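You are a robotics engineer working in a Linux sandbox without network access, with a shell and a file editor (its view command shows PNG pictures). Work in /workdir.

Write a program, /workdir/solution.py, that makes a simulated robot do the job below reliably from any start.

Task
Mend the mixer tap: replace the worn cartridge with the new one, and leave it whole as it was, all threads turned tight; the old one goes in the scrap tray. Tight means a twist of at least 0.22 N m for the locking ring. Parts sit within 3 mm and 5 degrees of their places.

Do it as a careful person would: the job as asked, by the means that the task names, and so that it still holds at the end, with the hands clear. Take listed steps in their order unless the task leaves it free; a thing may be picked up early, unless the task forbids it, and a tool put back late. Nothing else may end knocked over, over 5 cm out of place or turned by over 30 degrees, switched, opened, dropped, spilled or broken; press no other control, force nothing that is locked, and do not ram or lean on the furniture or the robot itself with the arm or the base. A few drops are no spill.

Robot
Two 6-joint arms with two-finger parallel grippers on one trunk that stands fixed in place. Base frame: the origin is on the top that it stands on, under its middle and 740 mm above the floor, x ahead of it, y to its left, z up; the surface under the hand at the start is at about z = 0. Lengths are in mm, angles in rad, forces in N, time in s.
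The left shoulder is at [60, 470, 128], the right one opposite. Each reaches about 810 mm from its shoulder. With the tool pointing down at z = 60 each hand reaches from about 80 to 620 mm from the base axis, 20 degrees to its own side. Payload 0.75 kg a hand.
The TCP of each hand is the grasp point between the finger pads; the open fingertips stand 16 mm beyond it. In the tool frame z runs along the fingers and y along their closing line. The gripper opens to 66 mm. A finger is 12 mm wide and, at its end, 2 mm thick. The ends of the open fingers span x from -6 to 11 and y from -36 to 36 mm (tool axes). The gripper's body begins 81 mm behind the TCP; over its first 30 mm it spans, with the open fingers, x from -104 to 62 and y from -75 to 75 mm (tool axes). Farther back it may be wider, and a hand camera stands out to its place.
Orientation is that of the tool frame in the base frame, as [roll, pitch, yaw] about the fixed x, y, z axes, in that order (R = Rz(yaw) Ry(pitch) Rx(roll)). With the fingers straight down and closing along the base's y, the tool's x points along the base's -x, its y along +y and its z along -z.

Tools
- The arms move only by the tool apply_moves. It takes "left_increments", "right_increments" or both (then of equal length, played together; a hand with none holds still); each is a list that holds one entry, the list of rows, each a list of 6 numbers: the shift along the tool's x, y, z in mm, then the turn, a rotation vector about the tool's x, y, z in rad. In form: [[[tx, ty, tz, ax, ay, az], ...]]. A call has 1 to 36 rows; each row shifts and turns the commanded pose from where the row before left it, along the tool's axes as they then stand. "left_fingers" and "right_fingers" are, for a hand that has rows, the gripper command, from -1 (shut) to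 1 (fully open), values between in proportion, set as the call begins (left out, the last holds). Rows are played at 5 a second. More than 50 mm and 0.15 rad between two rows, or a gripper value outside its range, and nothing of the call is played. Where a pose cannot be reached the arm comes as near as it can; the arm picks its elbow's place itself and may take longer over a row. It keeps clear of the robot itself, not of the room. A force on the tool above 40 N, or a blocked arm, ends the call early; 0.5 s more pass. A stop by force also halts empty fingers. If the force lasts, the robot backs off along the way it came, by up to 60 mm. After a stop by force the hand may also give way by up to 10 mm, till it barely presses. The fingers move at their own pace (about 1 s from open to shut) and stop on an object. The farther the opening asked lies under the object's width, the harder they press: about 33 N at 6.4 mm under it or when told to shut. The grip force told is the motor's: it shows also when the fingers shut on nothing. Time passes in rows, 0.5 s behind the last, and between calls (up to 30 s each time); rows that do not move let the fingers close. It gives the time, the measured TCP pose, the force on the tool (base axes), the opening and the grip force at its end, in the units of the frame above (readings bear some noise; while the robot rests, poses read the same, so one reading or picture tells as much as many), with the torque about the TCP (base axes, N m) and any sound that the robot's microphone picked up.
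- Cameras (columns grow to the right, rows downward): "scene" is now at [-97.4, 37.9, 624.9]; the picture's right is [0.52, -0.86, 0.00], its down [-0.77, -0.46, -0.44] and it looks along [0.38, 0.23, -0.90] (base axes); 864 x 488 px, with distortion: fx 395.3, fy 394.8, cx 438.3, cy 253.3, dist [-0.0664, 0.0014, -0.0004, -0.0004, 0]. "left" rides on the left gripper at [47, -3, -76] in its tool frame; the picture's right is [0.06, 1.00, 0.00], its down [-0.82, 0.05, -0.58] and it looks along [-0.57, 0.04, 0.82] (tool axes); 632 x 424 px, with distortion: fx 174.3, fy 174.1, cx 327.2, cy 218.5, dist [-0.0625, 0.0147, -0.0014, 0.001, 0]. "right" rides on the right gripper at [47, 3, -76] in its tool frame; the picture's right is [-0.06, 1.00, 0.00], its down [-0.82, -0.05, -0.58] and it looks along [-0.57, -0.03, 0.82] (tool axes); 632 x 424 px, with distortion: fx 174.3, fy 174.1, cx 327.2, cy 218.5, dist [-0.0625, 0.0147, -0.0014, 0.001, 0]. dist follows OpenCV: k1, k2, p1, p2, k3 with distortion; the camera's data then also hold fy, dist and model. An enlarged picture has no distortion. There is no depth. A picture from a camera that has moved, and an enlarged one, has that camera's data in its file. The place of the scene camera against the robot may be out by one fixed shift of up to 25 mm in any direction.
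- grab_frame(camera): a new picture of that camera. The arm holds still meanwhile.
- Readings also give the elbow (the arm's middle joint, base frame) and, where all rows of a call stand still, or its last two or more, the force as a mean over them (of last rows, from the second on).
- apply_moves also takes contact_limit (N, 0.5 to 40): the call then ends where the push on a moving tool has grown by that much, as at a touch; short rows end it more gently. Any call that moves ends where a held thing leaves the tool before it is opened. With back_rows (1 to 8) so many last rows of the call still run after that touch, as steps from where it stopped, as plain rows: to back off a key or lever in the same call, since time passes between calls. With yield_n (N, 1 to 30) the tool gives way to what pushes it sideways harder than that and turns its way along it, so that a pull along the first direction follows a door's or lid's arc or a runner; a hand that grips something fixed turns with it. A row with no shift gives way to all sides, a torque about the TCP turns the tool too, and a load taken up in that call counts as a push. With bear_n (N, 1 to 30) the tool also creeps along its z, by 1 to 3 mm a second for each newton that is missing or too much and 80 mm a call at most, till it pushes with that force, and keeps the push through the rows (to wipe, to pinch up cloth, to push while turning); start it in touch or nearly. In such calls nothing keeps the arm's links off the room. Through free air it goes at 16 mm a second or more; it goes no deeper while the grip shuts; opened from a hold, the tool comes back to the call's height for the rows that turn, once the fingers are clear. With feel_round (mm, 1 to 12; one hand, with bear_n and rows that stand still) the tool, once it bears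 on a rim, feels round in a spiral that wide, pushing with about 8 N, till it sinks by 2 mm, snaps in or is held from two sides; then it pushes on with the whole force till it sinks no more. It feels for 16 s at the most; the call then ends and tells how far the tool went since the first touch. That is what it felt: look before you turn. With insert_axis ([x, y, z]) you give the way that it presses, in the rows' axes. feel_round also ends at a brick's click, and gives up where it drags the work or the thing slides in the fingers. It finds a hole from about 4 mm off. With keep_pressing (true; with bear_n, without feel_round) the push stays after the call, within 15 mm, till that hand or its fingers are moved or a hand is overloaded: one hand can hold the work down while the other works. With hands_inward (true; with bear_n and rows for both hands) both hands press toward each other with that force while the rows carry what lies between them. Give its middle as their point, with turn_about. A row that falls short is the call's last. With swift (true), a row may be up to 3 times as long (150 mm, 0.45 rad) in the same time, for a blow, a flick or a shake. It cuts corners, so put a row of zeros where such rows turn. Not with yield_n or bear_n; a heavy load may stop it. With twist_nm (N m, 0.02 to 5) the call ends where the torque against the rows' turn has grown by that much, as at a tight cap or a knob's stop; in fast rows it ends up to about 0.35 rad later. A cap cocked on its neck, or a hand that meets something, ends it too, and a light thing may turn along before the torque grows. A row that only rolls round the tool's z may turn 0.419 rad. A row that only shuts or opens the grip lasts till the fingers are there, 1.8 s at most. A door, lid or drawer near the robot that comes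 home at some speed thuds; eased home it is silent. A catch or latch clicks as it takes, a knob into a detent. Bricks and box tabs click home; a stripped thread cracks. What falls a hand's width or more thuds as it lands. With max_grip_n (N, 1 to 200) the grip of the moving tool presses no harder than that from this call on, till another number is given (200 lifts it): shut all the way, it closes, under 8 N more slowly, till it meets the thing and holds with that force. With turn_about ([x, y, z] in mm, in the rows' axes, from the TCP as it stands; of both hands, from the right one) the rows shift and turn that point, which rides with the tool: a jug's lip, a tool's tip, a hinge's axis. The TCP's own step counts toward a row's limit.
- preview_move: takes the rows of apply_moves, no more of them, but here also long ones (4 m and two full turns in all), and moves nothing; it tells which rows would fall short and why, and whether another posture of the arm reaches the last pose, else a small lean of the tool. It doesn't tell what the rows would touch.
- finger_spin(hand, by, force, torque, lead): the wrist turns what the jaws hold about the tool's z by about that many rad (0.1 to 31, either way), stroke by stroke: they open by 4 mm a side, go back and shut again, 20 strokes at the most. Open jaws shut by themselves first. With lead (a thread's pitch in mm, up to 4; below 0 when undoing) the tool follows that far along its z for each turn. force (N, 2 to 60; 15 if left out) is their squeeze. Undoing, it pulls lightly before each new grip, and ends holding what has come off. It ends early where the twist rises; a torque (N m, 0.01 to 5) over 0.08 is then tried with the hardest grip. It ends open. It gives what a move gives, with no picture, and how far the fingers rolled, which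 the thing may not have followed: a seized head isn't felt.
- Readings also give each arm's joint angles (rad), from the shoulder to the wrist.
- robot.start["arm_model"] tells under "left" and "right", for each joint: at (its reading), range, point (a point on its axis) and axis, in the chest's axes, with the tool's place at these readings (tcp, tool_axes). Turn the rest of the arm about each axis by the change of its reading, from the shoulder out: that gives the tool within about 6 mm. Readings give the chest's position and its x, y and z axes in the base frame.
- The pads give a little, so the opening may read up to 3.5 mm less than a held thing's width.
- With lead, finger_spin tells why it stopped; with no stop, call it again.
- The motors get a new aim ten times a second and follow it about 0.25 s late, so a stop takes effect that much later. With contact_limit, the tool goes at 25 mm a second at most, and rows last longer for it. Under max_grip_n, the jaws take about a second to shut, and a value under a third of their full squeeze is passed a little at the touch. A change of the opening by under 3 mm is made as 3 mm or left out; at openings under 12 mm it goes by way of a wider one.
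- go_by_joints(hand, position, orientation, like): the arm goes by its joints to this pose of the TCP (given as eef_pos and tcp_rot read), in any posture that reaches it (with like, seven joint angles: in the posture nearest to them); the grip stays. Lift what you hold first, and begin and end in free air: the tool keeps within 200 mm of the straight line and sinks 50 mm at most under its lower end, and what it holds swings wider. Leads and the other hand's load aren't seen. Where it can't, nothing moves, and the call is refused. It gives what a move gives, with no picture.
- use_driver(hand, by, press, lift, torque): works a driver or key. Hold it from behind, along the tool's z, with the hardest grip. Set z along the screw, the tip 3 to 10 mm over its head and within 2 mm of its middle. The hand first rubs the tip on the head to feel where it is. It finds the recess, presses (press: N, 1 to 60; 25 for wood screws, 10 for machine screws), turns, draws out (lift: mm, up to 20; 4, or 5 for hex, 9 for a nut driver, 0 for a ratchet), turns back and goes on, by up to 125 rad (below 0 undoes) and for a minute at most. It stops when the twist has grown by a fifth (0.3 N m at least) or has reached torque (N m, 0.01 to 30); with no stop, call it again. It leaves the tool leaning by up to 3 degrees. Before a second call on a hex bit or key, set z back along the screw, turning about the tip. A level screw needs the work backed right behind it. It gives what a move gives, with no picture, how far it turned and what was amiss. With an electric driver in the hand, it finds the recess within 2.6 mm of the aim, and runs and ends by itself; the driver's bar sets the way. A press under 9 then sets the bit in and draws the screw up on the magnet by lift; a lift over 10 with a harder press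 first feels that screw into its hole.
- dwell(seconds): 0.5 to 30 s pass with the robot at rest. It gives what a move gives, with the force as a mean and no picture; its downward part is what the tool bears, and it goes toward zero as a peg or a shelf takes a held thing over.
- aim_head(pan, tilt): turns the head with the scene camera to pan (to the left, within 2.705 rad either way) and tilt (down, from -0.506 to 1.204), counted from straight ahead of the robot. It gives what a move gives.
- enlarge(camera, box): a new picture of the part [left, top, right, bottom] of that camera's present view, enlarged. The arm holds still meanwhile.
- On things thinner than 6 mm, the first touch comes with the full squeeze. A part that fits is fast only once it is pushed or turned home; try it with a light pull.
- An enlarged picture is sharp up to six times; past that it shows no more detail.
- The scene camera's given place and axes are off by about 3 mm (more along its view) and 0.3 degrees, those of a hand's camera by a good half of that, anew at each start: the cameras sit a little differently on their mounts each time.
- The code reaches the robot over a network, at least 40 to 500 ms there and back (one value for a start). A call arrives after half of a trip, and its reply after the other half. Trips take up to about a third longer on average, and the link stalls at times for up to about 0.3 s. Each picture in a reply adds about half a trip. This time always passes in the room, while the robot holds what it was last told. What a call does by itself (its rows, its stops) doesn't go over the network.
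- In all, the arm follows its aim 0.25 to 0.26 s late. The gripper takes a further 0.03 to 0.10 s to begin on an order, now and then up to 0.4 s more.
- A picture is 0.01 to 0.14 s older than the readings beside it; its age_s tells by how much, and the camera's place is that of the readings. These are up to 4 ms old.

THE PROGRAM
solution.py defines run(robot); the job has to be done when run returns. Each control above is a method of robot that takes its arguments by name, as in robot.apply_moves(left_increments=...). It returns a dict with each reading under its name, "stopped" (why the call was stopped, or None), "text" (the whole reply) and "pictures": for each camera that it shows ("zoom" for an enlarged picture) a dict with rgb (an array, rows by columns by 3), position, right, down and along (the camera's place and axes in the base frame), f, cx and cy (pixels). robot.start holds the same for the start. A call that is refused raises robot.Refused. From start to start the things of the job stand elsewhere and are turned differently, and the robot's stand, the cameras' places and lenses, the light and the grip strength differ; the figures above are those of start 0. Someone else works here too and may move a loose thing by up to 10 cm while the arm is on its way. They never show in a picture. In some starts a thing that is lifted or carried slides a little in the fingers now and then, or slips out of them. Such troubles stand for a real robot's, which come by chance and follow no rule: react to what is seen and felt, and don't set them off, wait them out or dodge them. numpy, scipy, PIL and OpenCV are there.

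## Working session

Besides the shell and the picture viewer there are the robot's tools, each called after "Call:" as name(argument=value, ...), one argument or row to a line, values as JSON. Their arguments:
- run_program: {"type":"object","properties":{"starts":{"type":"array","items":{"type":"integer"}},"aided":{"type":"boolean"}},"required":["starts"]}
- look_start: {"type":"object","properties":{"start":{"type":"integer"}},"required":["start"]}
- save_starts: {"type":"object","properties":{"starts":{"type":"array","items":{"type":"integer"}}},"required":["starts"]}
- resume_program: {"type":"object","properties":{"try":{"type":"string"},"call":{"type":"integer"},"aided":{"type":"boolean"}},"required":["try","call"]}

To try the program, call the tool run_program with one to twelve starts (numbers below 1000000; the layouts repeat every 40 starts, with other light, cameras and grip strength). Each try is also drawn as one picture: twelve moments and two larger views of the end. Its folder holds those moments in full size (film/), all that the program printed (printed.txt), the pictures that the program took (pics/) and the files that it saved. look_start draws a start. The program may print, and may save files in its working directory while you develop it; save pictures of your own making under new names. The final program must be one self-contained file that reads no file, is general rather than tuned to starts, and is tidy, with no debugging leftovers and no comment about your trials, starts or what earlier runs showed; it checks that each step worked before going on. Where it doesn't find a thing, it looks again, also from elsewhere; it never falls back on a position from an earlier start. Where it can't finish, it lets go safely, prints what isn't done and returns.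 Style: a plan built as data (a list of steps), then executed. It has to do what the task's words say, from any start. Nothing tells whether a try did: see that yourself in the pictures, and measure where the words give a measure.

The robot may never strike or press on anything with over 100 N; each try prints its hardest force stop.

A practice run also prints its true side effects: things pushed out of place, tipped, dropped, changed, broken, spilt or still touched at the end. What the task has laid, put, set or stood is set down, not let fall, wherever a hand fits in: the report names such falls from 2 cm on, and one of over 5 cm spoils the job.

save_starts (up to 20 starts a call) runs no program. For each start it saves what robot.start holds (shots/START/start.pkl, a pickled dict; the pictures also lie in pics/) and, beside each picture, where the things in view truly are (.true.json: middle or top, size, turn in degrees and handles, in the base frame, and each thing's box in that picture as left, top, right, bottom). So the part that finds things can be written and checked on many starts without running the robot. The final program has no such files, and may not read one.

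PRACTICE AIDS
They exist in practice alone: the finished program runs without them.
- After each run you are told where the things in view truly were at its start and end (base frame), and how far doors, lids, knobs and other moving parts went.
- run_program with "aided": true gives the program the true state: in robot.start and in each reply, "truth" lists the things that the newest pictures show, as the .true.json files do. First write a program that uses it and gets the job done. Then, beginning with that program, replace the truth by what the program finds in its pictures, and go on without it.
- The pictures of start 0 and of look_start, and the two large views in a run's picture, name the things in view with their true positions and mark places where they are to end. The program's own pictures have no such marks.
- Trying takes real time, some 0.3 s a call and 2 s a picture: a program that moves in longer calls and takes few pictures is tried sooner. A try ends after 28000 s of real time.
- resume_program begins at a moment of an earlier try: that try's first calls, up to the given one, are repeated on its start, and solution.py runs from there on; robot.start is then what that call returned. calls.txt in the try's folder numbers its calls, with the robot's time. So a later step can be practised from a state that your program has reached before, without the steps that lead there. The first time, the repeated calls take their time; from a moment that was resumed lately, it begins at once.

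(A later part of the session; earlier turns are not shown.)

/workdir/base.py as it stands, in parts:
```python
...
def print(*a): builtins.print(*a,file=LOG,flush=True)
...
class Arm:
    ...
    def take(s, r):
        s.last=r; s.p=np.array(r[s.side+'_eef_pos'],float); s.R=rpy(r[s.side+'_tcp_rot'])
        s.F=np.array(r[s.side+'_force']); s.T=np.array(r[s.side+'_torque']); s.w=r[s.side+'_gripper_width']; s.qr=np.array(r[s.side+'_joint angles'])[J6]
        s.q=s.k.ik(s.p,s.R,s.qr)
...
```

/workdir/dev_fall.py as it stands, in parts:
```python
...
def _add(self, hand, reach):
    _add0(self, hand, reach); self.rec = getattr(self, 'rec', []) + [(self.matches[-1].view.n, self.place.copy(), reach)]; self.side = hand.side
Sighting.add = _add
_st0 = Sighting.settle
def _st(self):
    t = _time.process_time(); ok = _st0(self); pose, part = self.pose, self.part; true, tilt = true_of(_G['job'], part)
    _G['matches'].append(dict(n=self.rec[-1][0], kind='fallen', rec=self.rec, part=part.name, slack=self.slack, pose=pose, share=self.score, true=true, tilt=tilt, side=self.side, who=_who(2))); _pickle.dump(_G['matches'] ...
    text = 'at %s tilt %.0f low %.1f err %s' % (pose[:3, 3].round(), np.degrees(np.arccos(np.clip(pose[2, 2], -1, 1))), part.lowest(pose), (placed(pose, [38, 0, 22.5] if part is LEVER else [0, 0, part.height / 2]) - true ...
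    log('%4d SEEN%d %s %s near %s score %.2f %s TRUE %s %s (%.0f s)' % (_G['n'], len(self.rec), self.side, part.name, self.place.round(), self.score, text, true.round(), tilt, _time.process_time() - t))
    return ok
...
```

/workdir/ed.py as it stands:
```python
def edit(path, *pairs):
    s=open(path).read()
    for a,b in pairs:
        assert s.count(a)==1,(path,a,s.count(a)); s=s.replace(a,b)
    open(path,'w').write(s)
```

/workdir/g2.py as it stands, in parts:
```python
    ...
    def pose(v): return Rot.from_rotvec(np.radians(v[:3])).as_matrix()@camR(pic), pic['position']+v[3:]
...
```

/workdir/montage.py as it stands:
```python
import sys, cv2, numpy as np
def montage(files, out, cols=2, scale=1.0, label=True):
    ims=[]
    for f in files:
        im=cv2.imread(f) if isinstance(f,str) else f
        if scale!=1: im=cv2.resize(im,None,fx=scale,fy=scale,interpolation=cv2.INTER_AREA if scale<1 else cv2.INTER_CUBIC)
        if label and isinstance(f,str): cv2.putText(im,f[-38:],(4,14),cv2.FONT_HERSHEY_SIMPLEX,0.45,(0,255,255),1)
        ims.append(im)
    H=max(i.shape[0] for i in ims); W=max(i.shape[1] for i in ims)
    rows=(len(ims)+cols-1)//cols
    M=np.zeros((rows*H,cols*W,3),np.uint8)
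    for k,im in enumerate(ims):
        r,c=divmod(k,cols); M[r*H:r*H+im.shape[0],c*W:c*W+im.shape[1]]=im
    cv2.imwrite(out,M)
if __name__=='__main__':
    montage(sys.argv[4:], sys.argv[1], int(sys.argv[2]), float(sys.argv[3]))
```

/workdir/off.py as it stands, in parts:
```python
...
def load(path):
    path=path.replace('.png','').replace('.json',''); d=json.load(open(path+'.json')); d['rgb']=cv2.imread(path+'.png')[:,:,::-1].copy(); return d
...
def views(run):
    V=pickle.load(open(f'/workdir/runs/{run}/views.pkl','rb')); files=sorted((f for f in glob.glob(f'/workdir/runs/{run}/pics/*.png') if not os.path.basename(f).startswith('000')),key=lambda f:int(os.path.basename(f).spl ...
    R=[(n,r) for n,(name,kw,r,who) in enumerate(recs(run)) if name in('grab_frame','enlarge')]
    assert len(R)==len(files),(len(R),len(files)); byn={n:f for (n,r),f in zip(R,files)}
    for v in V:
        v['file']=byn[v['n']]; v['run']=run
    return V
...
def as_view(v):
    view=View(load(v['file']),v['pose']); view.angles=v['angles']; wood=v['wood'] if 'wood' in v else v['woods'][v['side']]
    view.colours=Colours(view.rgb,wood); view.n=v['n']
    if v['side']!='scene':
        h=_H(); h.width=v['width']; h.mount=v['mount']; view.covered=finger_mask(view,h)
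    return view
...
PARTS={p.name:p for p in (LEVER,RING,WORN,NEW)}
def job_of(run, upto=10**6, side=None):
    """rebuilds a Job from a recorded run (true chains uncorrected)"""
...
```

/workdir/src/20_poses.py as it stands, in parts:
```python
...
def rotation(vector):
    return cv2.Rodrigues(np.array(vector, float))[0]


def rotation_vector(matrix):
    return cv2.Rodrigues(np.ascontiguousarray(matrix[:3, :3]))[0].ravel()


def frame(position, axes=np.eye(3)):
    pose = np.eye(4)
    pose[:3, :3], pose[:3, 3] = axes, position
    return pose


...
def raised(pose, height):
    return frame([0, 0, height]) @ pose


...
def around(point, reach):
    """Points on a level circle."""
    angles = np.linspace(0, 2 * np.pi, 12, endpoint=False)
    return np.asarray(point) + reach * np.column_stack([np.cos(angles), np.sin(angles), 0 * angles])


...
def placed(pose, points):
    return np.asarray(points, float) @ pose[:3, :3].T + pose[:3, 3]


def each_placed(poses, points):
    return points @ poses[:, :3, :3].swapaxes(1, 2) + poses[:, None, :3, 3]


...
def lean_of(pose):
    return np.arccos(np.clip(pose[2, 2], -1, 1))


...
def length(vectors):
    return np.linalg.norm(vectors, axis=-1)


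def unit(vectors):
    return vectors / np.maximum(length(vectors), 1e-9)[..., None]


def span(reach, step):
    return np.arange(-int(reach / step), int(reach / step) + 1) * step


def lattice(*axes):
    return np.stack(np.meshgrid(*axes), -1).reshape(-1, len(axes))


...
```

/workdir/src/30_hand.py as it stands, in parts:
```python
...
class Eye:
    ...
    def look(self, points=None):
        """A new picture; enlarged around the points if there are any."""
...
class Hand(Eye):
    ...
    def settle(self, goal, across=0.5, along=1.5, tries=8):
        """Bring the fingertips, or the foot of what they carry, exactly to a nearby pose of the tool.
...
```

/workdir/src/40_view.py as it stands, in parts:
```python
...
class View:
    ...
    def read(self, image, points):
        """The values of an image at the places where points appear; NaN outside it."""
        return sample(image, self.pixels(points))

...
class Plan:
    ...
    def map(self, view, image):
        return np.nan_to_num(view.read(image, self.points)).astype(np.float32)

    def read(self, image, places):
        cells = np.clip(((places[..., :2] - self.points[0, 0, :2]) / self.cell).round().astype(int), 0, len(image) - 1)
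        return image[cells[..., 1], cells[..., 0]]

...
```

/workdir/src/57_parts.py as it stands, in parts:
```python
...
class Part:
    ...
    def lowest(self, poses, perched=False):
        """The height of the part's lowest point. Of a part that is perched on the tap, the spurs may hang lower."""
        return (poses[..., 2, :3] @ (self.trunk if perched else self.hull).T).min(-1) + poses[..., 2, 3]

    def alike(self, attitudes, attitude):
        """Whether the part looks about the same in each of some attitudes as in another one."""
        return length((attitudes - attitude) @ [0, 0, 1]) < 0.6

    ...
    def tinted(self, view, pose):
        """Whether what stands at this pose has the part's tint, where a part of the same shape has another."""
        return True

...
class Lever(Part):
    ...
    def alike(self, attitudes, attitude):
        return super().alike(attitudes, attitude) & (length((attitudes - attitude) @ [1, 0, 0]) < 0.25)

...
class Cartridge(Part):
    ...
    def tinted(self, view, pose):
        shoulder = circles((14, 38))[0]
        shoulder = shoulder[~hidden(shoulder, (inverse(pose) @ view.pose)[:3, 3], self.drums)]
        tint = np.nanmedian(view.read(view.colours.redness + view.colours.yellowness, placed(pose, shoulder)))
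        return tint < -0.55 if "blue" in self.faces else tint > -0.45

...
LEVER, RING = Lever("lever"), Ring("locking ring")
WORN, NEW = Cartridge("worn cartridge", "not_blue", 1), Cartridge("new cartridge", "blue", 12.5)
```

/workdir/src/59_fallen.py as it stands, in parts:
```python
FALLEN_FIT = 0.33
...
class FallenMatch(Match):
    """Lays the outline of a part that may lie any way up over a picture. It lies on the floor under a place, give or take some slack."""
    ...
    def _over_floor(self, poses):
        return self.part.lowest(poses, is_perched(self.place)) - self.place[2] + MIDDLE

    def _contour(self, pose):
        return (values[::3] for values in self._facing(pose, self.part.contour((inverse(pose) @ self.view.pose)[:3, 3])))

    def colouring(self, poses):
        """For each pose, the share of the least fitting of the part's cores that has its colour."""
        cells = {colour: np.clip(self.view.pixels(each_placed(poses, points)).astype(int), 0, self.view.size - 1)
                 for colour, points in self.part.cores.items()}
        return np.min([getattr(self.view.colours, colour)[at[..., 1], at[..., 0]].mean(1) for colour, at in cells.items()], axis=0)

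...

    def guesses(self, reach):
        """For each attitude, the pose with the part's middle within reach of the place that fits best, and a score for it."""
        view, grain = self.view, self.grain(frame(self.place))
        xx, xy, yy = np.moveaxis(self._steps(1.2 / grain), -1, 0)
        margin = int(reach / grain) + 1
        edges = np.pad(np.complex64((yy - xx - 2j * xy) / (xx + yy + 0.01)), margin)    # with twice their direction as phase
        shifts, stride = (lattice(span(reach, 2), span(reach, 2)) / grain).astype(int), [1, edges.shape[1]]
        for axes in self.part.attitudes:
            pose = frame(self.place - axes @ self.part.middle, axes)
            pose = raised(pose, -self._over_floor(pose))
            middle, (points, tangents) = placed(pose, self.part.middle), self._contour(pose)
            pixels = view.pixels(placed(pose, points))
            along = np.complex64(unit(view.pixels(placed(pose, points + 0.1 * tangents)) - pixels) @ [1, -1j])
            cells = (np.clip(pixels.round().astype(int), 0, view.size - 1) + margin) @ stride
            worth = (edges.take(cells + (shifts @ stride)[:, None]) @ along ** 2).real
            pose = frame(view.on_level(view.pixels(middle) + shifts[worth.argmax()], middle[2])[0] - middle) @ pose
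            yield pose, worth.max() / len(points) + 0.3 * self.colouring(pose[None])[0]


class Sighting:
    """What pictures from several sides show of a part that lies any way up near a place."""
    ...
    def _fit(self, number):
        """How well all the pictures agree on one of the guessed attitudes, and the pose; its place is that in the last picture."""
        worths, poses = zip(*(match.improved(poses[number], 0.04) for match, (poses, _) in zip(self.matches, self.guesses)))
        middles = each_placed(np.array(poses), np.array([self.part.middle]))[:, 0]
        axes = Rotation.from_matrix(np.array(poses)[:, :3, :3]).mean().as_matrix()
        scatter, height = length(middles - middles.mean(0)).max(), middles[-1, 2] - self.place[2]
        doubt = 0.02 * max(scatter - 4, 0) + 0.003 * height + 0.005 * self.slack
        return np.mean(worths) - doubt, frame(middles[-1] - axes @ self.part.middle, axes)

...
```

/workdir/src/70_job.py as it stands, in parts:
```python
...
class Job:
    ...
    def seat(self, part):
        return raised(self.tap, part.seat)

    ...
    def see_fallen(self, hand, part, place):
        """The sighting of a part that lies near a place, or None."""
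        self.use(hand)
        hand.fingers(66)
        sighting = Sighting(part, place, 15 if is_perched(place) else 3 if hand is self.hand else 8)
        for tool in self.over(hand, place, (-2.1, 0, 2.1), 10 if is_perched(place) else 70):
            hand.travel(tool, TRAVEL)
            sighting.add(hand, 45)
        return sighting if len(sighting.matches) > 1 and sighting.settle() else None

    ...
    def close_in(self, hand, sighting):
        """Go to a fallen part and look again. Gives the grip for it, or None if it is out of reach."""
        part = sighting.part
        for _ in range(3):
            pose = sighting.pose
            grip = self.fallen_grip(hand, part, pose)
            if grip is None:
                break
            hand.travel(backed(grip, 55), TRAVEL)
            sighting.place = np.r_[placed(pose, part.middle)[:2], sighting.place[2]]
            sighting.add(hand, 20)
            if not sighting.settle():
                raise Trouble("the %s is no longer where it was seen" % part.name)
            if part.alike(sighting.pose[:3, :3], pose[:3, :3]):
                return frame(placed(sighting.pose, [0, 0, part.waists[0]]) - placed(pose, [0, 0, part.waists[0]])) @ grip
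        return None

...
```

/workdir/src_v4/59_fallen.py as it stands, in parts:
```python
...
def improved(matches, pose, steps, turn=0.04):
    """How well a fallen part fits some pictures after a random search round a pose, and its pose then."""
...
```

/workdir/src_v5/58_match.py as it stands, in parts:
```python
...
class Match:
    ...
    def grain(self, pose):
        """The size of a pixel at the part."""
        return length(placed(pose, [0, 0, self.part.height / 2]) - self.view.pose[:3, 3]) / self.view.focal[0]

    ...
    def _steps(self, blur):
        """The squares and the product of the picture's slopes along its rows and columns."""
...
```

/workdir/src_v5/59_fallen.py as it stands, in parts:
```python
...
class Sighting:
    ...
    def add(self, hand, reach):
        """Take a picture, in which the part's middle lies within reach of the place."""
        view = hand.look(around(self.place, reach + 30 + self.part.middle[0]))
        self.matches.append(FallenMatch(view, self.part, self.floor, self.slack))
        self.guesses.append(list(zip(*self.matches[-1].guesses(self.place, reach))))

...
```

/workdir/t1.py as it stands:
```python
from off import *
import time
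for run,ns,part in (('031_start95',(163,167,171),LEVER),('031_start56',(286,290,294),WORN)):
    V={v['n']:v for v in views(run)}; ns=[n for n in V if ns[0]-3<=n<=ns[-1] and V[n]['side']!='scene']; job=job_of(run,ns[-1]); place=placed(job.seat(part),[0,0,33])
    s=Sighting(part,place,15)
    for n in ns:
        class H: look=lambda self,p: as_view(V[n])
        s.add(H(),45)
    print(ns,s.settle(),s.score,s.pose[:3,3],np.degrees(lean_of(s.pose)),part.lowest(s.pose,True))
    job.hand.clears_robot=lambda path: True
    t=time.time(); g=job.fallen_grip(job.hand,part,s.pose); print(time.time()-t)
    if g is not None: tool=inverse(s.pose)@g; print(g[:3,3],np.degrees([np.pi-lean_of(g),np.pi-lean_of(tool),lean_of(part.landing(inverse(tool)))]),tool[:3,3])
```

View /workdir/v/a.png

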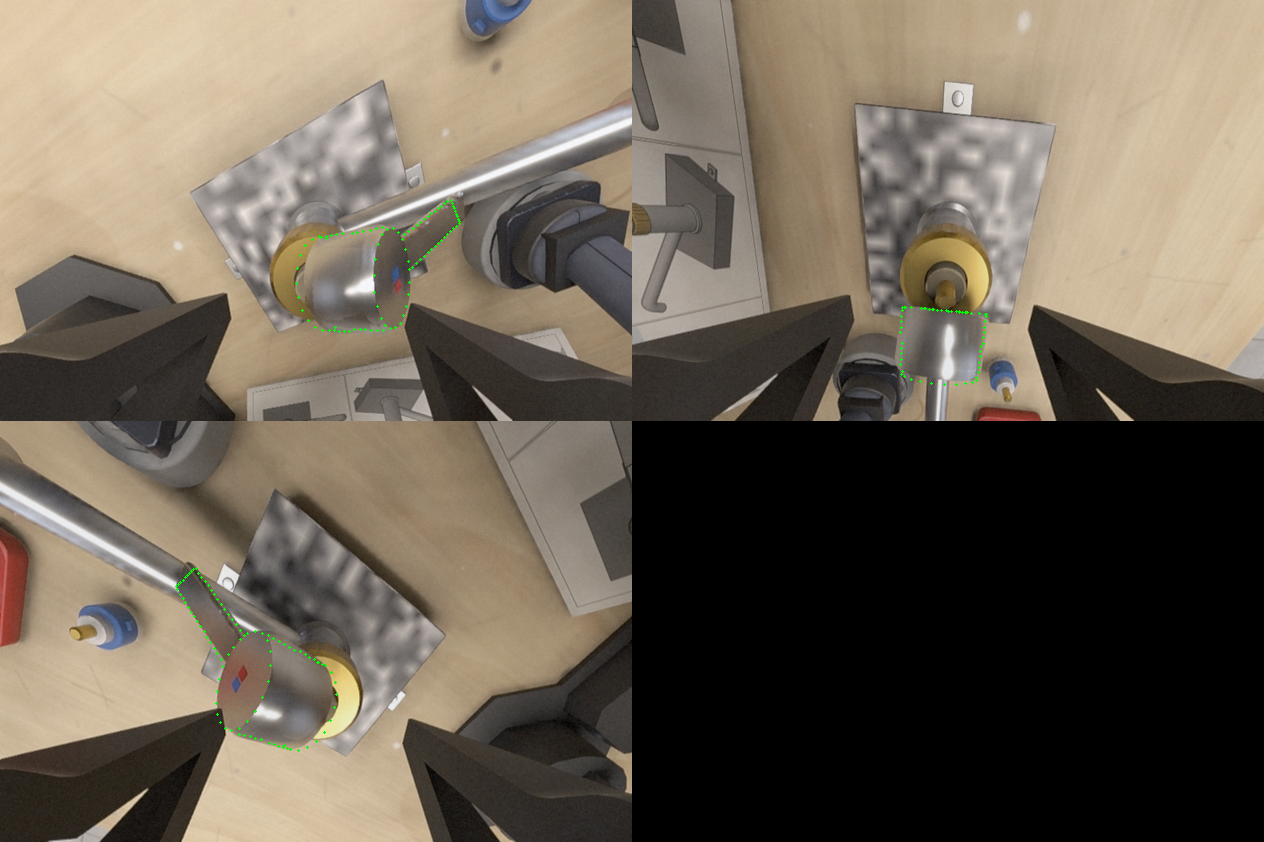

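```bash
cd /workdir; python3 - <<'E'
from ed import edit
edit('src/59_fallen.py',
("""        worths, poses = zip(*(match.improved(poses[number], 0.04) for match, (poses, _) in zip(self.matches, self.guesses)))
""","""        starts = np.array([poses[number] for poses, _ in self.guesses])
        usual = np.median(starts[:, :3, 3], axis=0)
        starts[length(starts[:, :3, 3] - usual) > 20, :3, 3] = usual
        worths, poses = zip(*(match.improved(start, 0.04) for match, start in zip(self.matches, starts)))
"""))
E
python3 t1.py; sed -i 's/\[0,0,33\]/[0,0,26]/' t1.py; python3 t1.py; ls an2*.py; head -30 t3.py
```

```text
[163, 167, 171] True 0.38589767630811633 [ 77.68 167.28 176.69] 55.59193963309206 159.61821313740697
0.5759797096252441
[ 76.35 151.67 192.04] [16.82 40.11  0.  ] [-3.81  0.67 21.59]
[286, 290, 294] True 0.5393160208780489 [163.71 -32.77 134.49] 31.970783539981046 125.17103610930107
0.4617745876312256
[174.78 -35.47 159.14] [ 2.5  34.38  0.  ] [ 0.01  3.39 26.95]
[163, 167, 171] False 0.21178614532570986 [ 56.07 150.86 175.53] 91.23671721224379 154.68673071452582
0.4828338623046875
[286, 290, 294] True 0.5154526542714833 [163.58 -32.51 134.66] 32.300125168023705 125.28915614749849
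0.5598676204681396
[174.72 -35.57 159.25] [ 3.21 34.38  0.  ] [ 0.01  3.39 26.95]
an2.py
an20.py
an21.py
an22.py
an23.py
an24.py
an25.py
an26.py
# replays logged matches with the present code: t3.py run[,run] filter-regex
from off import *
import re,time
from multiprocessing import Pool
def one(run):
    V={v['n']:v for v in views(run)}; out=[]; main=[v for v in V.values() if v['side']!='scene'][0]['side']
    for m in pickle.load(open(f'runs/{run}/matches.pkl','rb')):
        v=V[m['n']]; tag=f"{m['kind']} {'main' if v['side']==main else 'scene' if v['side']=='scene' else 'other'} {m['part']} {m['who']}"
        if not re.search(sys.argv[2],tag): continue
        M=Match(as_view(v),PARTS[m['part']]); sh=[0]; r0=M.refine
        def ref(*a):
            p,s=r0(*a); sh[0]=max(sh[0],s); return p,s
        M.refine=ref; t=time.process_time(); pose=getattr(M,m['kind'])(*m['args'])
        d='' if pose is None else 'tilt %.1f z %.1f'%(np.degrees(np.arccos(min(1,pose[2,2]))),pose[2,3])
        ch=(pose is None)!=(m['pose'] is None) or pose is not None and length((pose-m['pose'])[:3,3])>1.5
        if pose is not None and m['pose'] is not None: d+=' moved %s was tilt %.1f'%((pose-m['pose'])[:3,3].round(1),np.degrees(np.arccos(min(1,m['pose'][2,2]))))
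        out.append((ch,f"{run} {m['n']} {tag[:32]} {m['share']:.2f}->{sh[0]:.2f} {d} ({time.process_time()-t:.1f}s)"))
    return out
if __name__=='__main__':
    runs=sorted(os.path.basename(d) for r in sys.argv[1].split(',') for d in glob.glob(f'runs/{r}_*'))
    with Pool(2) as p: out=sum(p.map(one,runs),[])
    for ch,l in out:
        if ch or len(sys.argv)>3: print('*' if ch else ' ',l)
    print(len(out),'matches')
```

```bash
cd /workdir; cat > t1.py <<'E'
from off import *
import time
for run,ns,part in (('031_start95',(163,167,171),LEVER),('031_start56',(286,290,294),WORN)):
  for dz,reach in ((33,45),(26,45),(33,60),(26,60),(20,60),(26,75)):
    V={v['n']:v for v in views(run)}; ns=[n for n in V if ns[0]-3<=n<=ns[-1] and V[n]['side']!='scene']; job=job_of(run,ns[-1]); place=placed(job.seat(part),[0,0,dz])
    s=Sighting(part,place,15); t=time.time()
    for n in ns:
        class H: look=lambda self,p: as_view(V[n])
        s.add(H(),reach)
    print(dz,reach,s.settle(),'%.2f'%s.score,s.pose[:3,3],'%.0f %.0f %.1f'%(np.degrees(lean_of(s.pose)),part.lowest(s.pose,True),time.time()-t))
E
python3 t1.py
```

```text
33 45 True 0.39 [ 77.68 167.28 176.69] 56 160 5.8
26 45 False 0.21 [ 56.07 150.86 175.53] 91 155 6.4
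33 60 True 0.39 [ 77.68 167.28 176.69] 56 160 7.6
26 60 False 0.25 [ 81.19 183.06 178.77] 63 161 7.6
20 60 False 0.18 [102.11 168.94 185.09] 120 150 9.2
26 75 False 0.21 [ 56.07 150.86 175.53] 91 155 12.0
33 45 True 0.54 [163.71 -32.77 134.49] 32 125 2.1
26 45 True 0.52 [163.58 -32.51 134.66] 32 125 2.1
33 60 True 0.54 [163.71 -32.77 134.49] 32 125 3.4
26 60 True 0.52 [163.58 -32.51 134.66] 32 125 3.1
20 60 True 0.50 [162.95 -32.75 135.46] 32 126 3.5
26 75 True 0.52 [163.58 -32.51 134.66] 32 125 3.6
```

```bash
cd /workdir; cat > t2.py <<'E'
from off import *
run,ns,part='031_start95',(163,167,171),LEVER
V={v['n']:v for v in views(run)}; job=job_of(run,ns[-1])
ax=rotation([0,0,np.radians(-97)])@rotation([0,np.radians(60),0])
for dz in (33,26,20):
    place=placed(job.seat(part),[0,0,dz])
    s=Sighting(part,place,15)
    for n in ns:
        class H: look=lambda self,p: as_view(V[n])
        s.add(H(),60)
    sc=np.array([g[1] for g in s.guesses]); tot=sc.sum(0); k=np.argmin([length(rotation_vector(a@ax.T)) for a in part.attitudes]); print(dz,k,sc[:,k],(tot>tot[k]).sum(),tot.max())
    for g in s.guesses: print(g[0][k][:3,3])
    f=s._fit(k); print(f[0],f[1][:3,3])
    for j in np.argsort(-tot)[:6]: print('  ',j,tot[j],Rotation.from_matrix(part.attitudes[j]).as_euler('ZYX',degrees=True),[g[0][j][:3,3].round() for g in s.guesses])
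E
python3 t2.py
```

```text
33 1540 [0.55 0.58 0.69] 0 1.812460201334309
[ 86.68 162.76 188.76]
[ 61.18 256.86 188.76]
[ 75.85 166.66 188.76]
0.38589767630811633 [ 77.68 167.28 176.69]
   1540 1.812460201334309 [-96.  65.   0.] [array([ 87., 163., 189.]), array([ 61., 257., 189.]), array([ 76., 167., 189.])]
   1346 1.7905093743994431 [-72.  40.  90.] [array([100., 158., 190.]), array([ 92., 164., 190.]), array([ 35., 191., 190.])]
   1082 1.755768889833141 [90. 40. 90.] [array([ 62.,  94., 190.]), array([ 84., 151., 190.]), array([  4., 135., 190.])]
   844 1.7485977549810667 [-90.   3. 180.] [array([ 93., 165., 206.]), array([ 79., 176., 206.]), array([ 64., 168., 206.])]
   838 1.7421507928822493 [-96.   3. -90.] [array([ 72., 174., 191.]), array([ 49., 205., 191.]), array([ 10., 177., 191.])]
   1312 1.7232949698293534 [-96.  40.   0.] [array([ 94., 176., 183.]), array([ 70., 213., 183.]), array([ 70., 181., 183.])]
26 1540 [0.5  0.59 0.58] 12 1.7560424094264573
[ 82.16 164.53 181.76]
[ 61.01 256.44 181.76]
[ 78.12 167.89 181.76]
0.36738574681698877 [ 79.79 169.03 173.  ]
   1302 1.7560424094264573 [-108.   40.  -90.] [array([ 70., 170., 183.]), array([ 60., 194., 183.]), array([ 54., 157., 183.])]
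   1557 1.743463074516606 [-48.  65. -30.] [array([ 72., 170., 182.]), array([ 45., 147., 182.]), array([ 14., 166., 182.])]
   822 1.7311684593961048 [-108.    3.  -90.] [array([ 79., 172., 184.]), array([ 62., 203., 184.]), array([ 14., 190., 184.])]
   1553 1.7076190803502058 [-64.  65.  30.] [array([ 90., 183., 182.]), array([ 95., 212., 182.]), array([ 30., 189., 182.])]
   1318 1.6973642789028787 [-96.  40. -90.] [array([ 56., 164., 183.]), array([ 28., 163., 183.]), array([  8., 187., 183.])]
   830 1.6968093951006193 [-102.    3.  -90.] [array([ 71., 169., 184.]), array([ 61., 201., 184.]), array([ 11., 182., 184.])]
20 1540 [0.54 0.53 0.55] 26 1.7649986117272765
[ 80.81 167.51 175.76]
[ 61.17 259.14 175.76]
[ 77.2  163.01 175.76]
0.35180414156591655 [ 74.87 167.99 174.02]
   1326 1.7649986117272765 [-90.  40. -90.] [array([ 51., 161., 177.]), array([ 65., 221., 177.]), array([ 11., 190., 177.])]
   1314 1.7445906072049528 [-96.  40.  90.] [array([133., 178., 177.]), array([ 97., 233., 177.]), array([ 49., 190., 177.])]
   838 1.7342838648203258 [-96.   3. -90.] [array([ 64., 169., 178.]), array([ 46., 198., 178.]), array([ 10., 177., 178.])]
   1302 1.719441463174047 [-108.   40.  -90.] [array([ 67., 172., 177.]), array([ 60., 189., 177.]), array([ 56., 155., 177.])]
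   1306 1.716463165186547 [-102.   40.   90.] [array([132., 142., 177.]), array([100., 232., 177.]), array([ 97., 160., 177.])]
   1363 1.7138999523343268 [-60.  40. 135.] [array([ 98., 166., 193.]), array([116., 241., 193.]), array([ 47., 176., 193.])]
```

```bash
cd /workdir; cp -r src src_v6; cat > t4.py <<'E'
# replays logged sightings of fallen parts with the present code
from off import *
import time,re
from multiprocessing import Pool
def one(run):
    V={v['n']:v for v in views(run)}; out=[]
    for m in pickle.load(open(f'runs/{run}/matches.pkl','rb')):
        if m['kind']!='fallen': continue
        part=PARTS[m['part']]; t=time.process_time(); rec=m['rec']
        s=Sighting(part,rec[-1][1],m['slack'])
        new=hasattr(s,'views')
        for n,place,reach in rec:
            class H: look=lambda self,p: as_view(V[n])
            s.place=place; s.add(H(),reach)
        ok=s.settle(rec[-1][2]) if new else s.settle()
        mid=lambda p: placed(p,[38,0,22.5] if part is LEVER else [0,0,part.height/2])
        near=length((m['true']-rec[-1][1])[:2])
        out.append(dict(run=run,n=m['n'],part=part.name,views=len(rec),ok=ok,score=s.score,err=length(mid(s.pose)-m['true']),tilt=np.degrees(lean_of(s.pose)),true_tilt=m['tilt'],near=near,t=time.process_time()-t,pose=s.pose,slack=m['slack']))
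    return out
if __name__=='__main__':
    runs=sorted(os.path.basename(d) for r in ('027','028','031') for d in glob.glob(f'runs/{r}_*'))
    with Pool(2) as p: out=sum(p.map(one,runs,1),[])
    pickle.dump(out,open(sys.argv[1],'wb')); print(len(out))
E
time OMP_NUM_THREADS=1 python3 t4.py /tmp/old.pkl
```

```text
Still running in the background as job /tmp/bash_jobs.1000/28239bee6139 (pid 1586).
```

```bash
cd /workdir; J=/tmp/bash_jobs.1000/28239bee6139; cat $J/rc $J/stdout $J/stderr 2>&1 | tail; ls -la /tmp/old.pkl; ps aux | grep t4.py | head
```

```text
cat: /tmp/bash_jobs.1000/28239bee6139/rc: No such file or directory
agent     1618  0.0  0.0   4320  2676 ?        S    04:46   0:00 grep t4.pyls: cannot access '/tmp/old.pkl': No such file or directory
```

```bash
cd /workdir; python3 - <<'E'
from ed import edit
s=open('src/59_fallen.py').read()
a=s.index('    def guesses(self, reach):')
s=s[:a]+'''    def resting(self):
        """The part in each of its attitudes, lying on the floor with its middle over the place."""
        poses = [frame(self.place - axes @ self.part.middle, axes) for axes in self.part.attitudes]
        return np.array([raised(pose, -self._over_floor(pose)) for pose in poses])

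    def scan(self, poses, shifts):
        """For each of these poses, how well the contour fits at each of these shifts from it."""
        view = self.view
        xx, xy, yy = np.moveaxis(self._steps(1.2 / self.grain(frame(self.place))), -1, 0)
        steps = np.clip(view.pixels(self.place + shifts) - view.pixels(self.place), -400, 400).round().astype(int)
        margin = np.abs(steps).max()
        edges = np.pad(np.complex64((yy - xx - 2j * xy) / (xx + yy + 0.01)), margin)    # with twice their direction as phase
        stride = [1, edges.shape[1]]
        for pose in poses:
            points, tangents = self._contour(pose)
            pixels = view.pixels(placed(pose, points))
            along = np.complex64(unit(view.pixels(placed(pose, points + 0.1 * tangents)) - pixels) @ [1, -1j])
            cells = (np.clip(pixels.round().astype(int), 0, view.size - 1) + margin) @ stride
            yield (edges.take(cells + (steps @ stride)[:, None]) @ along ** 2).real / len(points)


class Sighting:
    """What pictures from several sides show of a part that lies any way up near a place."""

    def __init__(self, part, place, slack):
        self.part, self.place, self.slack = part, place, slack
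        self.views, self.score, self.pose = [], None, None

    def add(self, hand, reach):
        """Take a picture, in which the part's middle lies within reach of the place."""
        self.views.append(hand.look(around(self.place, reach + 30 + self.part.middle[0])))

    def _guesses(self, matches, reach):
        """For each attitude, its best pose in each picture near the place that suits them all, and a score for it."""
        poses, axis, play = matches[0].resting(), span(reach, 2), self.slack + 3
        shifts = lattice(axis, axis, [0])
        for pose, *worths in zip(poses, *(match.scan(poses, shifts) for match in matches)):
            window = np.ones((2 * (play // 2) + 1,) * 2)
            agreed = shifts[sum(cv2.dilate(worth.reshape(len(axis), -1), window) for worth in worths).argmax()]
            near = np.abs(shifts - agreed).max(1) <= play
            best = [np.where(near, worth, -1).argmax() for worth in worths]
            starts = [frame(shifts[k]) @ pose for k in best]
            yield starts, sum(worth[k] + 0.3 * match.colouring(start[None])[0] for match, worth, k, start in zip(matches, worths, best, starts))

    def _fit(self, matches, starts):
        """How well all the pictures agree on a guess, and the pose; its place is that in the last picture."""
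        worths, poses = zip(*(match.improved(start, 0.04) for match, start in zip(matches, starts)))
        middles = each_placed(np.array(poses), np.array([self.part.middle]))[:, 0]
        axes = Rotation.from_matrix(np.array(poses)[:, :3, :3]).mean().as_matrix()
        scatter, height = length(middles - middles.mean(0)).max(), middles[-1, 2] - self.place[2]
        doubt = 0.02 * max(scatter - 4, 0) + 0.003 * height + 0.005 * self.slack
        return np.mean(worths) - doubt, frame(middles[-1] - axes @ self.part.middle, axes)

    def settle(self, reach):
        """Find the pose within reach of the place that fits all the pictures best. False if none fits well."""
        matches = [FallenMatch(view, self.part, self.place, self.slack) for view in self.views]
        starts, scores = map(np.array, zip(*self._guesses(matches, reach)))
        fits = []
        while len(fits) < 5 and scores.max() > -np.inf:
            fits.append(self._fit(matches, starts[scores.argmax()]))
            scores[self.part.alike(self.part.attitudes, self.part.attitudes[scores.argmax()])] = -np.inf
        self.score, self.pose = max(fits, key=lambda fit: fit[0])
        return self.score > FALLEN_FIT and (self.pose[2, 2] < 0.9 or self.part.tinted(self.views[-1], self.pose))

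'''
open('src/59_fallen.py','w').write(s)
edit('src/70_job.py',
("len(sighting.matches) > 1 and sighting.settle() else","len(sighting.views) > 1 and sighting.settle(45) else"),
("            if not sighting.settle():","            if not sighting.settle(20):"))
edit('dev_fall.py',("self.matches[-1].view.n","self.views[-1].n"),("def _st(self):","def _st(self, reach):"),("_st0(self);","_st0(self, reach);"))
E
sed -i 's/s.settle()/s.settle(reach)/' t1.py; python3 t1.py; ls -la /tmp/old.pkl
```

```text
33 45 False 0.23 [ 72.7  172.02 189.04] 61 171 31.8
26 45 False 0.10 [ 81.47 168.09 169.11] 60 151 31.3
33 60 False 0.23 [ 72.7  172.02 189.04] 61 171 35.1
26 60 False 0.10 [ 81.47 168.09 169.11] 60 151 35.5
20 60 False 0.14 [ 77.06 163.35 187.34] 178 152 24.1
26 75 False 0.10 [ 81.47 168.09 169.11] 60 151 31.5
33 45 True 0.55 [163.62 -32.16 133.18] 32 124 5.1
26 45 True 0.52 [163.25 -32.51 134.85] 32 126 6.4
33 60 True 0.55 [163.62 -32.16 133.18] 32 124 7.0
26 60 True 0.52 [163.25 -32.51 134.85] 32 126 7.0
20 60 True 0.35 [165.15 -33.87 132.31] 28 124 7.0
26 75 True 0.52 [163.25 -32.51 134.85] 32 126 6.0ls: cannot access '/tmp/old.pkl': No such file or directory
```

```bash
cd /workdir; J=/tmp/bash_jobs.1000/28239bee6139; tail -20 $J/stderr; cat $J/stdout; for d in runs/027_* runs/028_* runs/031_*; do echo $d $(grep -c SEEN $d/log.txt) $(ls $d/pics | wc -l); done
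```

```text
                         ~~~~^^^^^^^^^^^^^^^^^^^^^^^^^^^^^^^^
FileNotFoundError: [Errno 2] No such file or directory: 'runs/028_start178/matches.pkl'
"""

The above exception was the direct cause of the following exception:

Traceback (most recent call last):
  File "/workdir/t4.py", line 22, in <module>
    with Pool(2) as p: out=sum(p.map(one,runs,1),[])
                               ~~~~~^^^^^^^^^^^^
FileNotFoundError: [Errno 2] No such file or directory: 'runs/028_start178/matches.pkl'

real	16m31.303s
user	28m2.479s
sys	0m8.576s
runs/027_start166 29 376
runs/027_start167 52 540
runs/027_start168 59 548
runs/027_start169 27 318
runs/027_start170 37 460
runs/027_start171 12 230
runs/027_start172 10 194
runs/027_start173 45 454
runs/028_start174 22 280
runs/028_start175 11 194
runs/028_start176 29 316
runs/028_start177 24 282
runs/028_start178 0 22
runs/028_start179 36 444
runs/028_start98 13 216
runs/028_start99 20 270
runs/031_start121 0 126
runs/031_start122 2 102
runs/031_start132 0 128
runs/031_start178 2 98
runs/031_start56 24 256
runs/031_start82 0 106
runs/031_start95 18 178
runs/031_start96 0 120
```

```bash
cd /workdir; cat > t2.py <<'E'
from off import *
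import time
run,ns,part='031_start95',(163,167,171),LEVER
V={v['n']:v for v in views(run)}; job=job_of(run,ns[-1])
ax=rotation([0,0,np.radians(-97)])@rotation([0,np.radians(60),0])
for dz in (33,26):
    place=placed(job.seat(part),[0,0,dz])
    s=Sighting(part,place,15); s.views=[as_view(V[n]) for n in ns]
    t=time.time(); matches = [FallenMatch(view, s.part, s.place, s.slack) for view in s.views]
    starts, tot = map(np.array, zip(*s._guesses(matches, 45))); print('t',time.time()-t)
    k=np.argmin([length(rotation_vector(a@ax.T)) for a in part.attitudes]); print(dz,k,tot[k],(tot>tot[k]).sum(),tot.max())
    for m,st in zip(matches,starts[k]):
        w,p=m.improved(st,0.04); print(st[:3,3],w,p[:3,3],placed(p,part.middle),np.degrees(lean_of(p)))
    for j in np.argsort(-tot)[:6]: print('  ',j,tot[j],Rotation.from_matrix(part.attitudes[j]).as_euler('ZYX',degrees=True),starts[j][:,:3,3].round().tolist())
E
OMP_NUM_THREADS=1 python3 t2.py
```

```text
t 5.888866424560547
33 1540 1.697654684008779 2 1.7549702022526716
[ 85.28 169.69 188.76] 0.4349331003466679 [ 81.87 170.5  173.03] [ 77.31 136.5  164.49] 58.983911218060115
[ 63.28 185.69 188.76] 0.4163912923457357 [ 59.71 173.67 177.15] [ 57.95 140.23 165.82] 63.806626578988435
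[ 75.28 169.69 188.76] 0.42774303723306945 [ 70.58 172.05 189.15] [ 70.57 138.18 179.02] 61.64844126186321
   1302 1.7549702022526716 [-108.   40.  -90.] [[72.0, 169.0, 190.0], [60.0, 187.0, 190.0], [56.0, 167.0, 190.0]]
   1312 1.746124229721121 [-96.  40.   0.] [[93.0, 178.0, 183.0], [69.0, 214.0, 183.0], [69.0, 180.0, 183.0]]
   1540 1.697654684008779 [-96.  65.   0.] [[85.0, 170.0, 189.0], [63.0, 186.0, 189.0], [75.0, 170.0, 189.0]]
   844 1.6748760216944927 [-90.   3. 180.] [[94.0, 166.0, 206.0], [78.0, 178.0, 206.0], [64.0, 170.0, 206.0]]
   1330 1.6484956295103643 [-84.  40.  90.] [[119.0, 168.0, 190.0], [111.0, 164.0, 190.0], [89.0, 166.0, 190.0]]
   1320 1.6336643407473694 [-90.  40.   0.] [[96.0, 180.0, 183.0], [66.0, 188.0, 183.0], [66.0, 180.0, 183.0]]
t 5.797059774398804
26 1540 1.700219171594929 1 1.7351353695263734
[ 83.28 167.69 181.76] 0.43917596603509707 [ 82.78 171.12 175.57] [ 78.35 137.02 167.35] 58.43644261285257
[ 61.28 183.69 181.76] 0.3166823832062902 [ 60.53 186.   185.89] [ 57.5  153.36 172.65] 67.16492257169008
[ 79.28 171.69 181.76] 0.46853863604206236 [ 81.28 168.78 166.19] [ 77.69 134.2  159.78] 55.4962495190589
   1302 1.7351353695263734 [-108.   40.  -90.] [[72.0, 173.0, 183.0], [60.0, 193.0, 183.0], [54.0, 161.0, 183.0]]
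   1540 1.700219171594929 [-96.  65.   0.] [[83.0, 168.0, 182.0], [61.0, 184.0, 182.0], [79.0, 172.0, 182.0]]
   844 1.6857070487898749 [-90.   3. 180.] [[82.0, 162.0, 199.0], [80.0, 176.0, 199.0], [66.0, 170.0, 199.0]]
   1328 1.663215371080347 [-84.  40.   0.] [[88.0, 182.0, 176.0], [84.0, 216.0, 176.0], [58.0, 190.0, 176.0]]
   842 1.6406149614501644 [-90.   3.  90.] [[133.0, 178.0, 184.0], [113.0, 200.0, 184.0], [97.0, 166.0, 184.0]]
   1312 1.6292912396224768 [-96.  40.   0.] [[91.0, 182.0, 176.0], [79.0, 216.0, 176.0], [71.0, 182.0, 176.0]]
```

```bash
cd /workdir; python3 - <<'E'
from ed import edit
edit('src/59_fallen.py',
("""        worths, poses = zip(*(match.improved(start, 0.04) for match, start in zip(matches, starts)))
        middles = each_placed(np.array(poses), np.array([self.part.middle]))[:, 0]
        axes = Rotation.from_matrix(np.array(poses)[:, :3, :3]).mean().as_matrix()
""","""        for _ in range(2):          # the second time, all start from the pose that most of them found
            worths, poses = zip(*(match.improved(start, 0.04) for match, start in zip(matches, starts)))
            middles = each_placed(np.array(poses), np.array([self.part.middle]))[:, 0]
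            axes = Rotation.from_matrix(np.array(poses)[:, :3, :3]).mean().as_matrix()
            usual = np.median(middles, axis=0)
            starts = [pose if length(middle - usual) < 7 else frame(usual - axes @ self.part.middle, axes) for pose, middle in zip(poses, middles)]
"""))
edit('t4.py',("    V={v['n']:v for v in views(run)}; out=[]\n","    if not os.path.exists(f'runs/{run}/matches.pkl'): return []\n    V={v['n']:v for v in views(run)}; out=[]\n"),
("        if m['kind']!='fallen': continue\n","        if m['kind']!='fallen' or (length((m['true']-m['rec'][-1][1])[:2])>60 and m['n']%3): continue\n"),
("from off import *\n","from off import *\nif len(sys.argv)>2: exec(open(sys.argv[2]).read())\n"))
E
export OMP_NUM_THREADS=1 OPENBLAS_NUM_THREADS=1; python3 t1.py; (python3 t4.py /tmp/new.pkl; python3 t4.py /tmp/old.pkl src_v6/59_fallen.py) > /tmp/t4.log 2>&1 &
```

```text
33 45 True 0.41 [ 78.52 170.27 173.9 ] 60 156 7.2
26 45 True 0.41 [ 81.09 169.73 172.76] 60 155 6.8
33 60 True 0.41 [ 78.52 170.27 173.9 ] 60 156 13.0
26 60 True 0.41 [ 81.09 169.73 172.76] 60 155 8.8
20 60 False 0.28 [ 98.83 161.78 171.1 ] 88 150 11.0
26 75 True 0.41 [ 81.09 169.73 172.76] 60 155 14.0
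33 45 True 0.54 [163.56 -32.46 134.77] 32 125 3.5
26 45 True 0.52 [163.67 -32.24 133.73] 32 124 3.4
33 60 True 0.54 [163.56 -32.46 134.77] 32 125 4.8
26 60 True 0.52 [163.67 -32.24 133.73] 32 124 4.6
20 60 True 0.51 [163.83 -32.22 133.68] 32 124 5.1
26 75 True 0.52 [163.67 -32.24 133.73] 32 124 6.3
```

```bash
sleep 570; cat /tmp/t4.log; ls -la /tmp/*.pkl
```

```text
-rw-r--r-- 1 agent agent 230135 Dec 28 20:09 /tmp/S.pkl
-rw-r--r-- 1 agent agent 544351 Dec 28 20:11 /tmp/ba_013_start0.pkl
-rw-r--r-- 1 agent agent 454820 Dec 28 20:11 /tmp/ba_013_start1.pkl
-rw-r--r-- 1 agent agent 610984 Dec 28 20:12 /tmp/ba_013_start12.pkl
-rw-r--r-- 1 agent agent 717559 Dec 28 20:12 /tmp/ba_013_start4.pkl
```

```bash
for i in $(seq 57); do [ -f /tmp/old.pkl ] && break; sleep 10; done; cat /tmp/t4.log; ls -la /tmp/new.pkl /tmp/old.pkl
```

```text
353
-rw-r--r-- 1 agent agent 118346 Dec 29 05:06 /tmp/new.pklls: cannot access '/tmp/old.pkl': No such file or directory
```

```bash
for i in $(seq 57); do [ -f /tmp/old.pkl ] && break; sleep 10; done; cd /workdir; cat > t5.py <<'E'
import pickle,sys,numpy as np
A,B=(pickle.load(open(f,'rb')) for f in sys.argv[1:3])
def good(m): return m['err']<16 and m['true_tilt'] is not None and abs(m['tilt']-m['true_tilt'])<20
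for name,L in (('A',A),('B',B)):
    near=[m for m in L if m['near']<50]
    print(name,len(L),'near',len(near),'ok&good',sum(m['ok'] and good(m) for m in near),'ok&bad',sum(m['ok'] and not good(m) for m in L),'missed',sum(not m['ok'] for m in near),'t %.1f max %.1f'%(np.mean([m['t'] for m in L]),max(m['t'] for m in L)))
    print('   false scores',np.round(sorted(m['score'] for m in L if m['near']>70)[-8:],2),' true low',np.round(sorted(m['score'] for m in L if good(m))[:12],2))
for a,b in zip(A,B):
    if (a['ok'],good(a))!=(b['ok'],good(b)) or b['ok']!=good(b): print(a['run'],a['n'],a['part'][:6],a['views'],'slack',a['slack'],'near %.0f true %s'%(a['near'],a['true_tilt']),' | '.join('%s %.2f err %.0f tilt %.0f'%(m['ok'],m['score'],m['err'],m['tilt']) for m in (a,b)))
E
python3 t5.py /tmp/old.pkl /tmp/new.pkl
```

```text
A 353 near 278 ok&good 211 ok&bad 16 missed 59 t 3.3 max 8.5
   false scores [0.32 0.33 0.33 0.33 0.34 0.36 0.36 0.6 ]  true low [0.2  0.24 0.26 0.28 0.31 0.34 0.36 0.38 0.39 0.39 0.4  0.4 ]
B 353 near 278 ok&good 216 ok&bad 28 missed 48 t 4.5 max 8.7
   false scores [0.35 0.35 0.36 0.37 0.37 0.38 0.39 0.41]  true low [0.34 0.35 0.37 0.38 0.38 0.38 0.39 0.39 0.4  0.4  0.41 0.41]
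027_start167 101 lever 3 slack 25 near 46 true 90 False 0.30 err 877 tilt 178 | True 0.36 err 876 tilt 175
027_start167 115 lever 3 slack 25 near 46 true 90 False 0.23 err 879 tilt 180 | True 0.41 err 865 tilt 174
027_start167 175 lever 3 slack 25 near 46 true 90 False 0.29 err 878 tilt 175 | True 0.34 err 878 tilt 175
027_start168 321 lever 3 slack 3 near 520 true 90 True 0.36 err 496 tilt 86 | True 0.37 err 483 tilt 91
027_start168 333 lever 3 slack 8 near 520 true 90 False 0.33 err 537 tilt 85 | True 0.35 err 552 tilt 90
027_start168 1170 lockin 3 slack 25 near 11 true 41 True 0.65 err 36 tilt 48 | True 0.65 err 36 tilt 49
027_start169 575 worn c 3 slack 25 near 16 true 51 False 0.28 err 11 tilt 57 | True 0.48 err 12 tilt 52
027_start170 351 lever 3 slack 3 near 125 true 90 True 0.33 err 154 tilt 51 | True 0.35 err 156 tilt 135
027_start170 396 lever 3 slack 3 near 93 true 90 False 0.32 err 85 tilt 91 | True 0.35 err 87 tilt 89
027_start170 952 worn c 4 slack 3 near 56 true 90 True 0.40 err 50 tilt 87 | True 0.42 err 58 tilt 90
027_start173 105 lever 3 slack 3 near 1222 true 90 True 0.36 err 1392 tilt 8 | True 0.34 err 1391 tilt 81
027_start173 186 lever 3 slack 25 near 1133 true 90 False 0.26 err 1428 tilt 176 | True 0.36 err 1419 tilt 174
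027_start173 282 lever 3 slack 25 near 1133 true 90 True 0.34 err 1423 tilt 180 | True 0.38 err 1419 tilt 179
028_start174 81 lever 3 slack 3 near 44 true 90 False 0.31 err 6 tilt 89 | True 0.39 err 6 tilt 89
028_start174 91 lever 3 slack 3 near 30 true 90 False 0.24 err 9 tilt 6 | True 0.34 err 5 tilt 90
028_start174 139 lever 3 slack 3 near 44 true 90 False 0.26 err 5 tilt 90 | True 0.38 err 6 tilt 94
028_start174 149 lever 3 slack 3 near 26 true 90 False 0.24 err 4 tilt 93 | True 0.35 err 6 tilt 89
028_start174 159 lever 3 slack 3 near 290 true 90 False 0.22 err 244 tilt 133 | True 0.33 err 248 tilt 95
028_start176 228 lockin 3 slack 3 near 496 true 180 True 0.33 err 509 tilt 88 | False 0.20 err 545 tilt 20
028_start176 240 lockin 3 slack 8 near 2 true 180 True 0.71 err 14 tilt 179 | True 0.72 err 16 tilt 178
028_start177 109 lever 3 slack 8 near 6 true 174 True 0.46 err 23 tilt 176 | True 0.49 err 23 tilt 176
028_start177 225 lever 3 slack 8 near 6 true 174 True 0.52 err 21 tilt 176 | True 0.41 err 21 tilt 174
028_start177 261 lever 3 slack 8 near 39 true 174 True 0.41 err 18 tilt 178 | True 0.49 err 21 tilt 176
028_start179 98 lever 3 slack 8 near 33 true 174 True 0.38 err 24 tilt 175 | True 0.38 err 25 tilt 170
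028_start179 132 lever 3 slack 8 near 40 true 174 False 0.27 err 28 tilt 45 | True 0.37 err 28 tilt 97
028_start179 183 lever 3 slack 8 near 123 true 174 False 0.22 err 84 tilt 174 | True 0.37 err 82 tilt 165
028_start179 207 lever 3 slack 25 near 96 true 174 False 0.21 err 174 tilt 177 | True 0.39 err 155 tilt 173
028_start179 239 lever 3 slack 8 near 33 true 174 True 0.40 err 23 tilt 175 | True 0.45 err 23 tilt 174
028_start179 299 lever 3 slack 8 near 60 true 174 True 0.42 err 24 tilt 173 | True 0.48 err 23 tilt 176
028_start179 324 lever 3 slack 8 near 69 true 174 True 0.36 err 24 tilt 12 | True 0.43 err 27 tilt 171
028_start179 473 lockin 3 slack 8 near 3 true 180 True 0.72 err 21 tilt 177 | True 0.72 err 22 tilt 176
028_start179 498 lockin 3 slack 8 near 33 true 180 True 0.46 err 19 tilt 172 | True 0.53 err 21 tilt 174
031_start56 444 worn c 3 slack 25 near 13 true 33 False 0.20 err 10 tilt 27 | True 0.51 err 11 tilt 31
031_start95 83 lever 3 slack 3 near 38 true 59 False 0.29 err 94 tilt 4 | True 0.37 err 111 tilt 95
031_start95 285 lever 3 slack 25 near 277 true 174 False 0.30 err 279 tilt 178 | True 0.41 err 269 tilt 176
```

```bash
cd /workdir; python3 - <<'E'
import pickle,numpy as np
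B=pickle.load(open('/tmp/new.pkl','rb'))
def good(m): return m['err']<26 and m['true_tilt'] is not None and abs(m['tilt']-m['true_tilt'])<20
for part in ('lever','locking ring','worn cartridge','new cartridge'):
    for nv in (3,4):
        L=[m for m in B if m['part']==part and (m['views']>=4)==(nv==4)]
        print(part,nv,'true',np.round(sorted(m['score'] for m in L if good(m))[:8],2),'false',np.round(sorted(m['score'] for m in L if not good(m))[-6:],2))
E
cat > t2.py <<'E'
from off import *
import time
for run,n in (('027_start167',101),('027_start167',115),('027_start167',175),('027_start173',186),('027_start173',282),('028_start179',207),('031_start95',285),('031_start95',171)):
    V={v['n']:v for v in views(run)}; m=[m for m in pickle.load(open(f'runs/{run}/matches.pkl','rb')) if m['kind']=='fallen' and m['n']==n][0]
    place=placed(raised(V[n]['tap'],LEVER.seat),[0,0,33]); s=Sighting(LEVER,place,15); s.views=[as_view(V[r[0]]) for r in m['rec']]
    print(run,n,s.settle(45),'%.2f'%s.score,s.pose[:3,3]-place,'%.0f'%np.degrees(lean_of(s.pose)))
E
OMP_NUM_THREADS=1 python3 t2.py
```

```text
lever 3 true [0.34 0.35 0.38 0.38 0.39 0.41 0.41 0.41] false [0.37 0.38 0.39 0.41 0.41 0.43]
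lever 4 true [0.37 0.38 0.38 0.39 0.4  0.4  0.43 0.43] false []
locking ring 3 true [0.53 0.59 0.59 0.6  0.61 0.61 0.62 0.62] false [0.24 0.26 0.26 0.26 0.28 0.65]
locking ring 4 true [0.56 0.6  0.6  0.6  0.62 0.62 0.62 0.63] false []
worn cartridge 3 true [0.43 0.44 0.45 0.46 0.48 0.48 0.48 0.49] false [0.2  0.2  0.2  0.21 0.21 0.29]
worn cartridge 4 true [0.42 0.43 0.44 0.44 0.48 0.52 0.52 0.52] false [0.42]
new cartridge 3 true [0.56 0.56 0.56 0.58 0.58 0.59 0.59 0.59] false [0.09 0.1  0.11 0.13 0.15 0.17]
new cartridge 4 true [0.6  0.62 0.63 0.63 0.65 0.65 0.65 0.66] false []
027_start167 101 False 0.23 [-5.56 -6.14  7.03] 178
027_start167 115 False 0.28 [10.28 -4.05 -7.8 ] 84
027_start167 175 False 0.28 [ -3.16  -5.58 -22.36] 28
027_start173 186 False 0.24 [-15.82  -1.56 -29.71] 10
027_start173 282 False 0.25 [-40.08  -7.21  -6.84] 85
028_start179 207 False 0.31 [ 20.92 -23.73  12.1 ] 123
031_start95 285 False 0.22 [-4.66 -3.9   6.55] 174
031_start95 171 True 0.41 [ -1.28  -8.38 -14.1 ] 60
```

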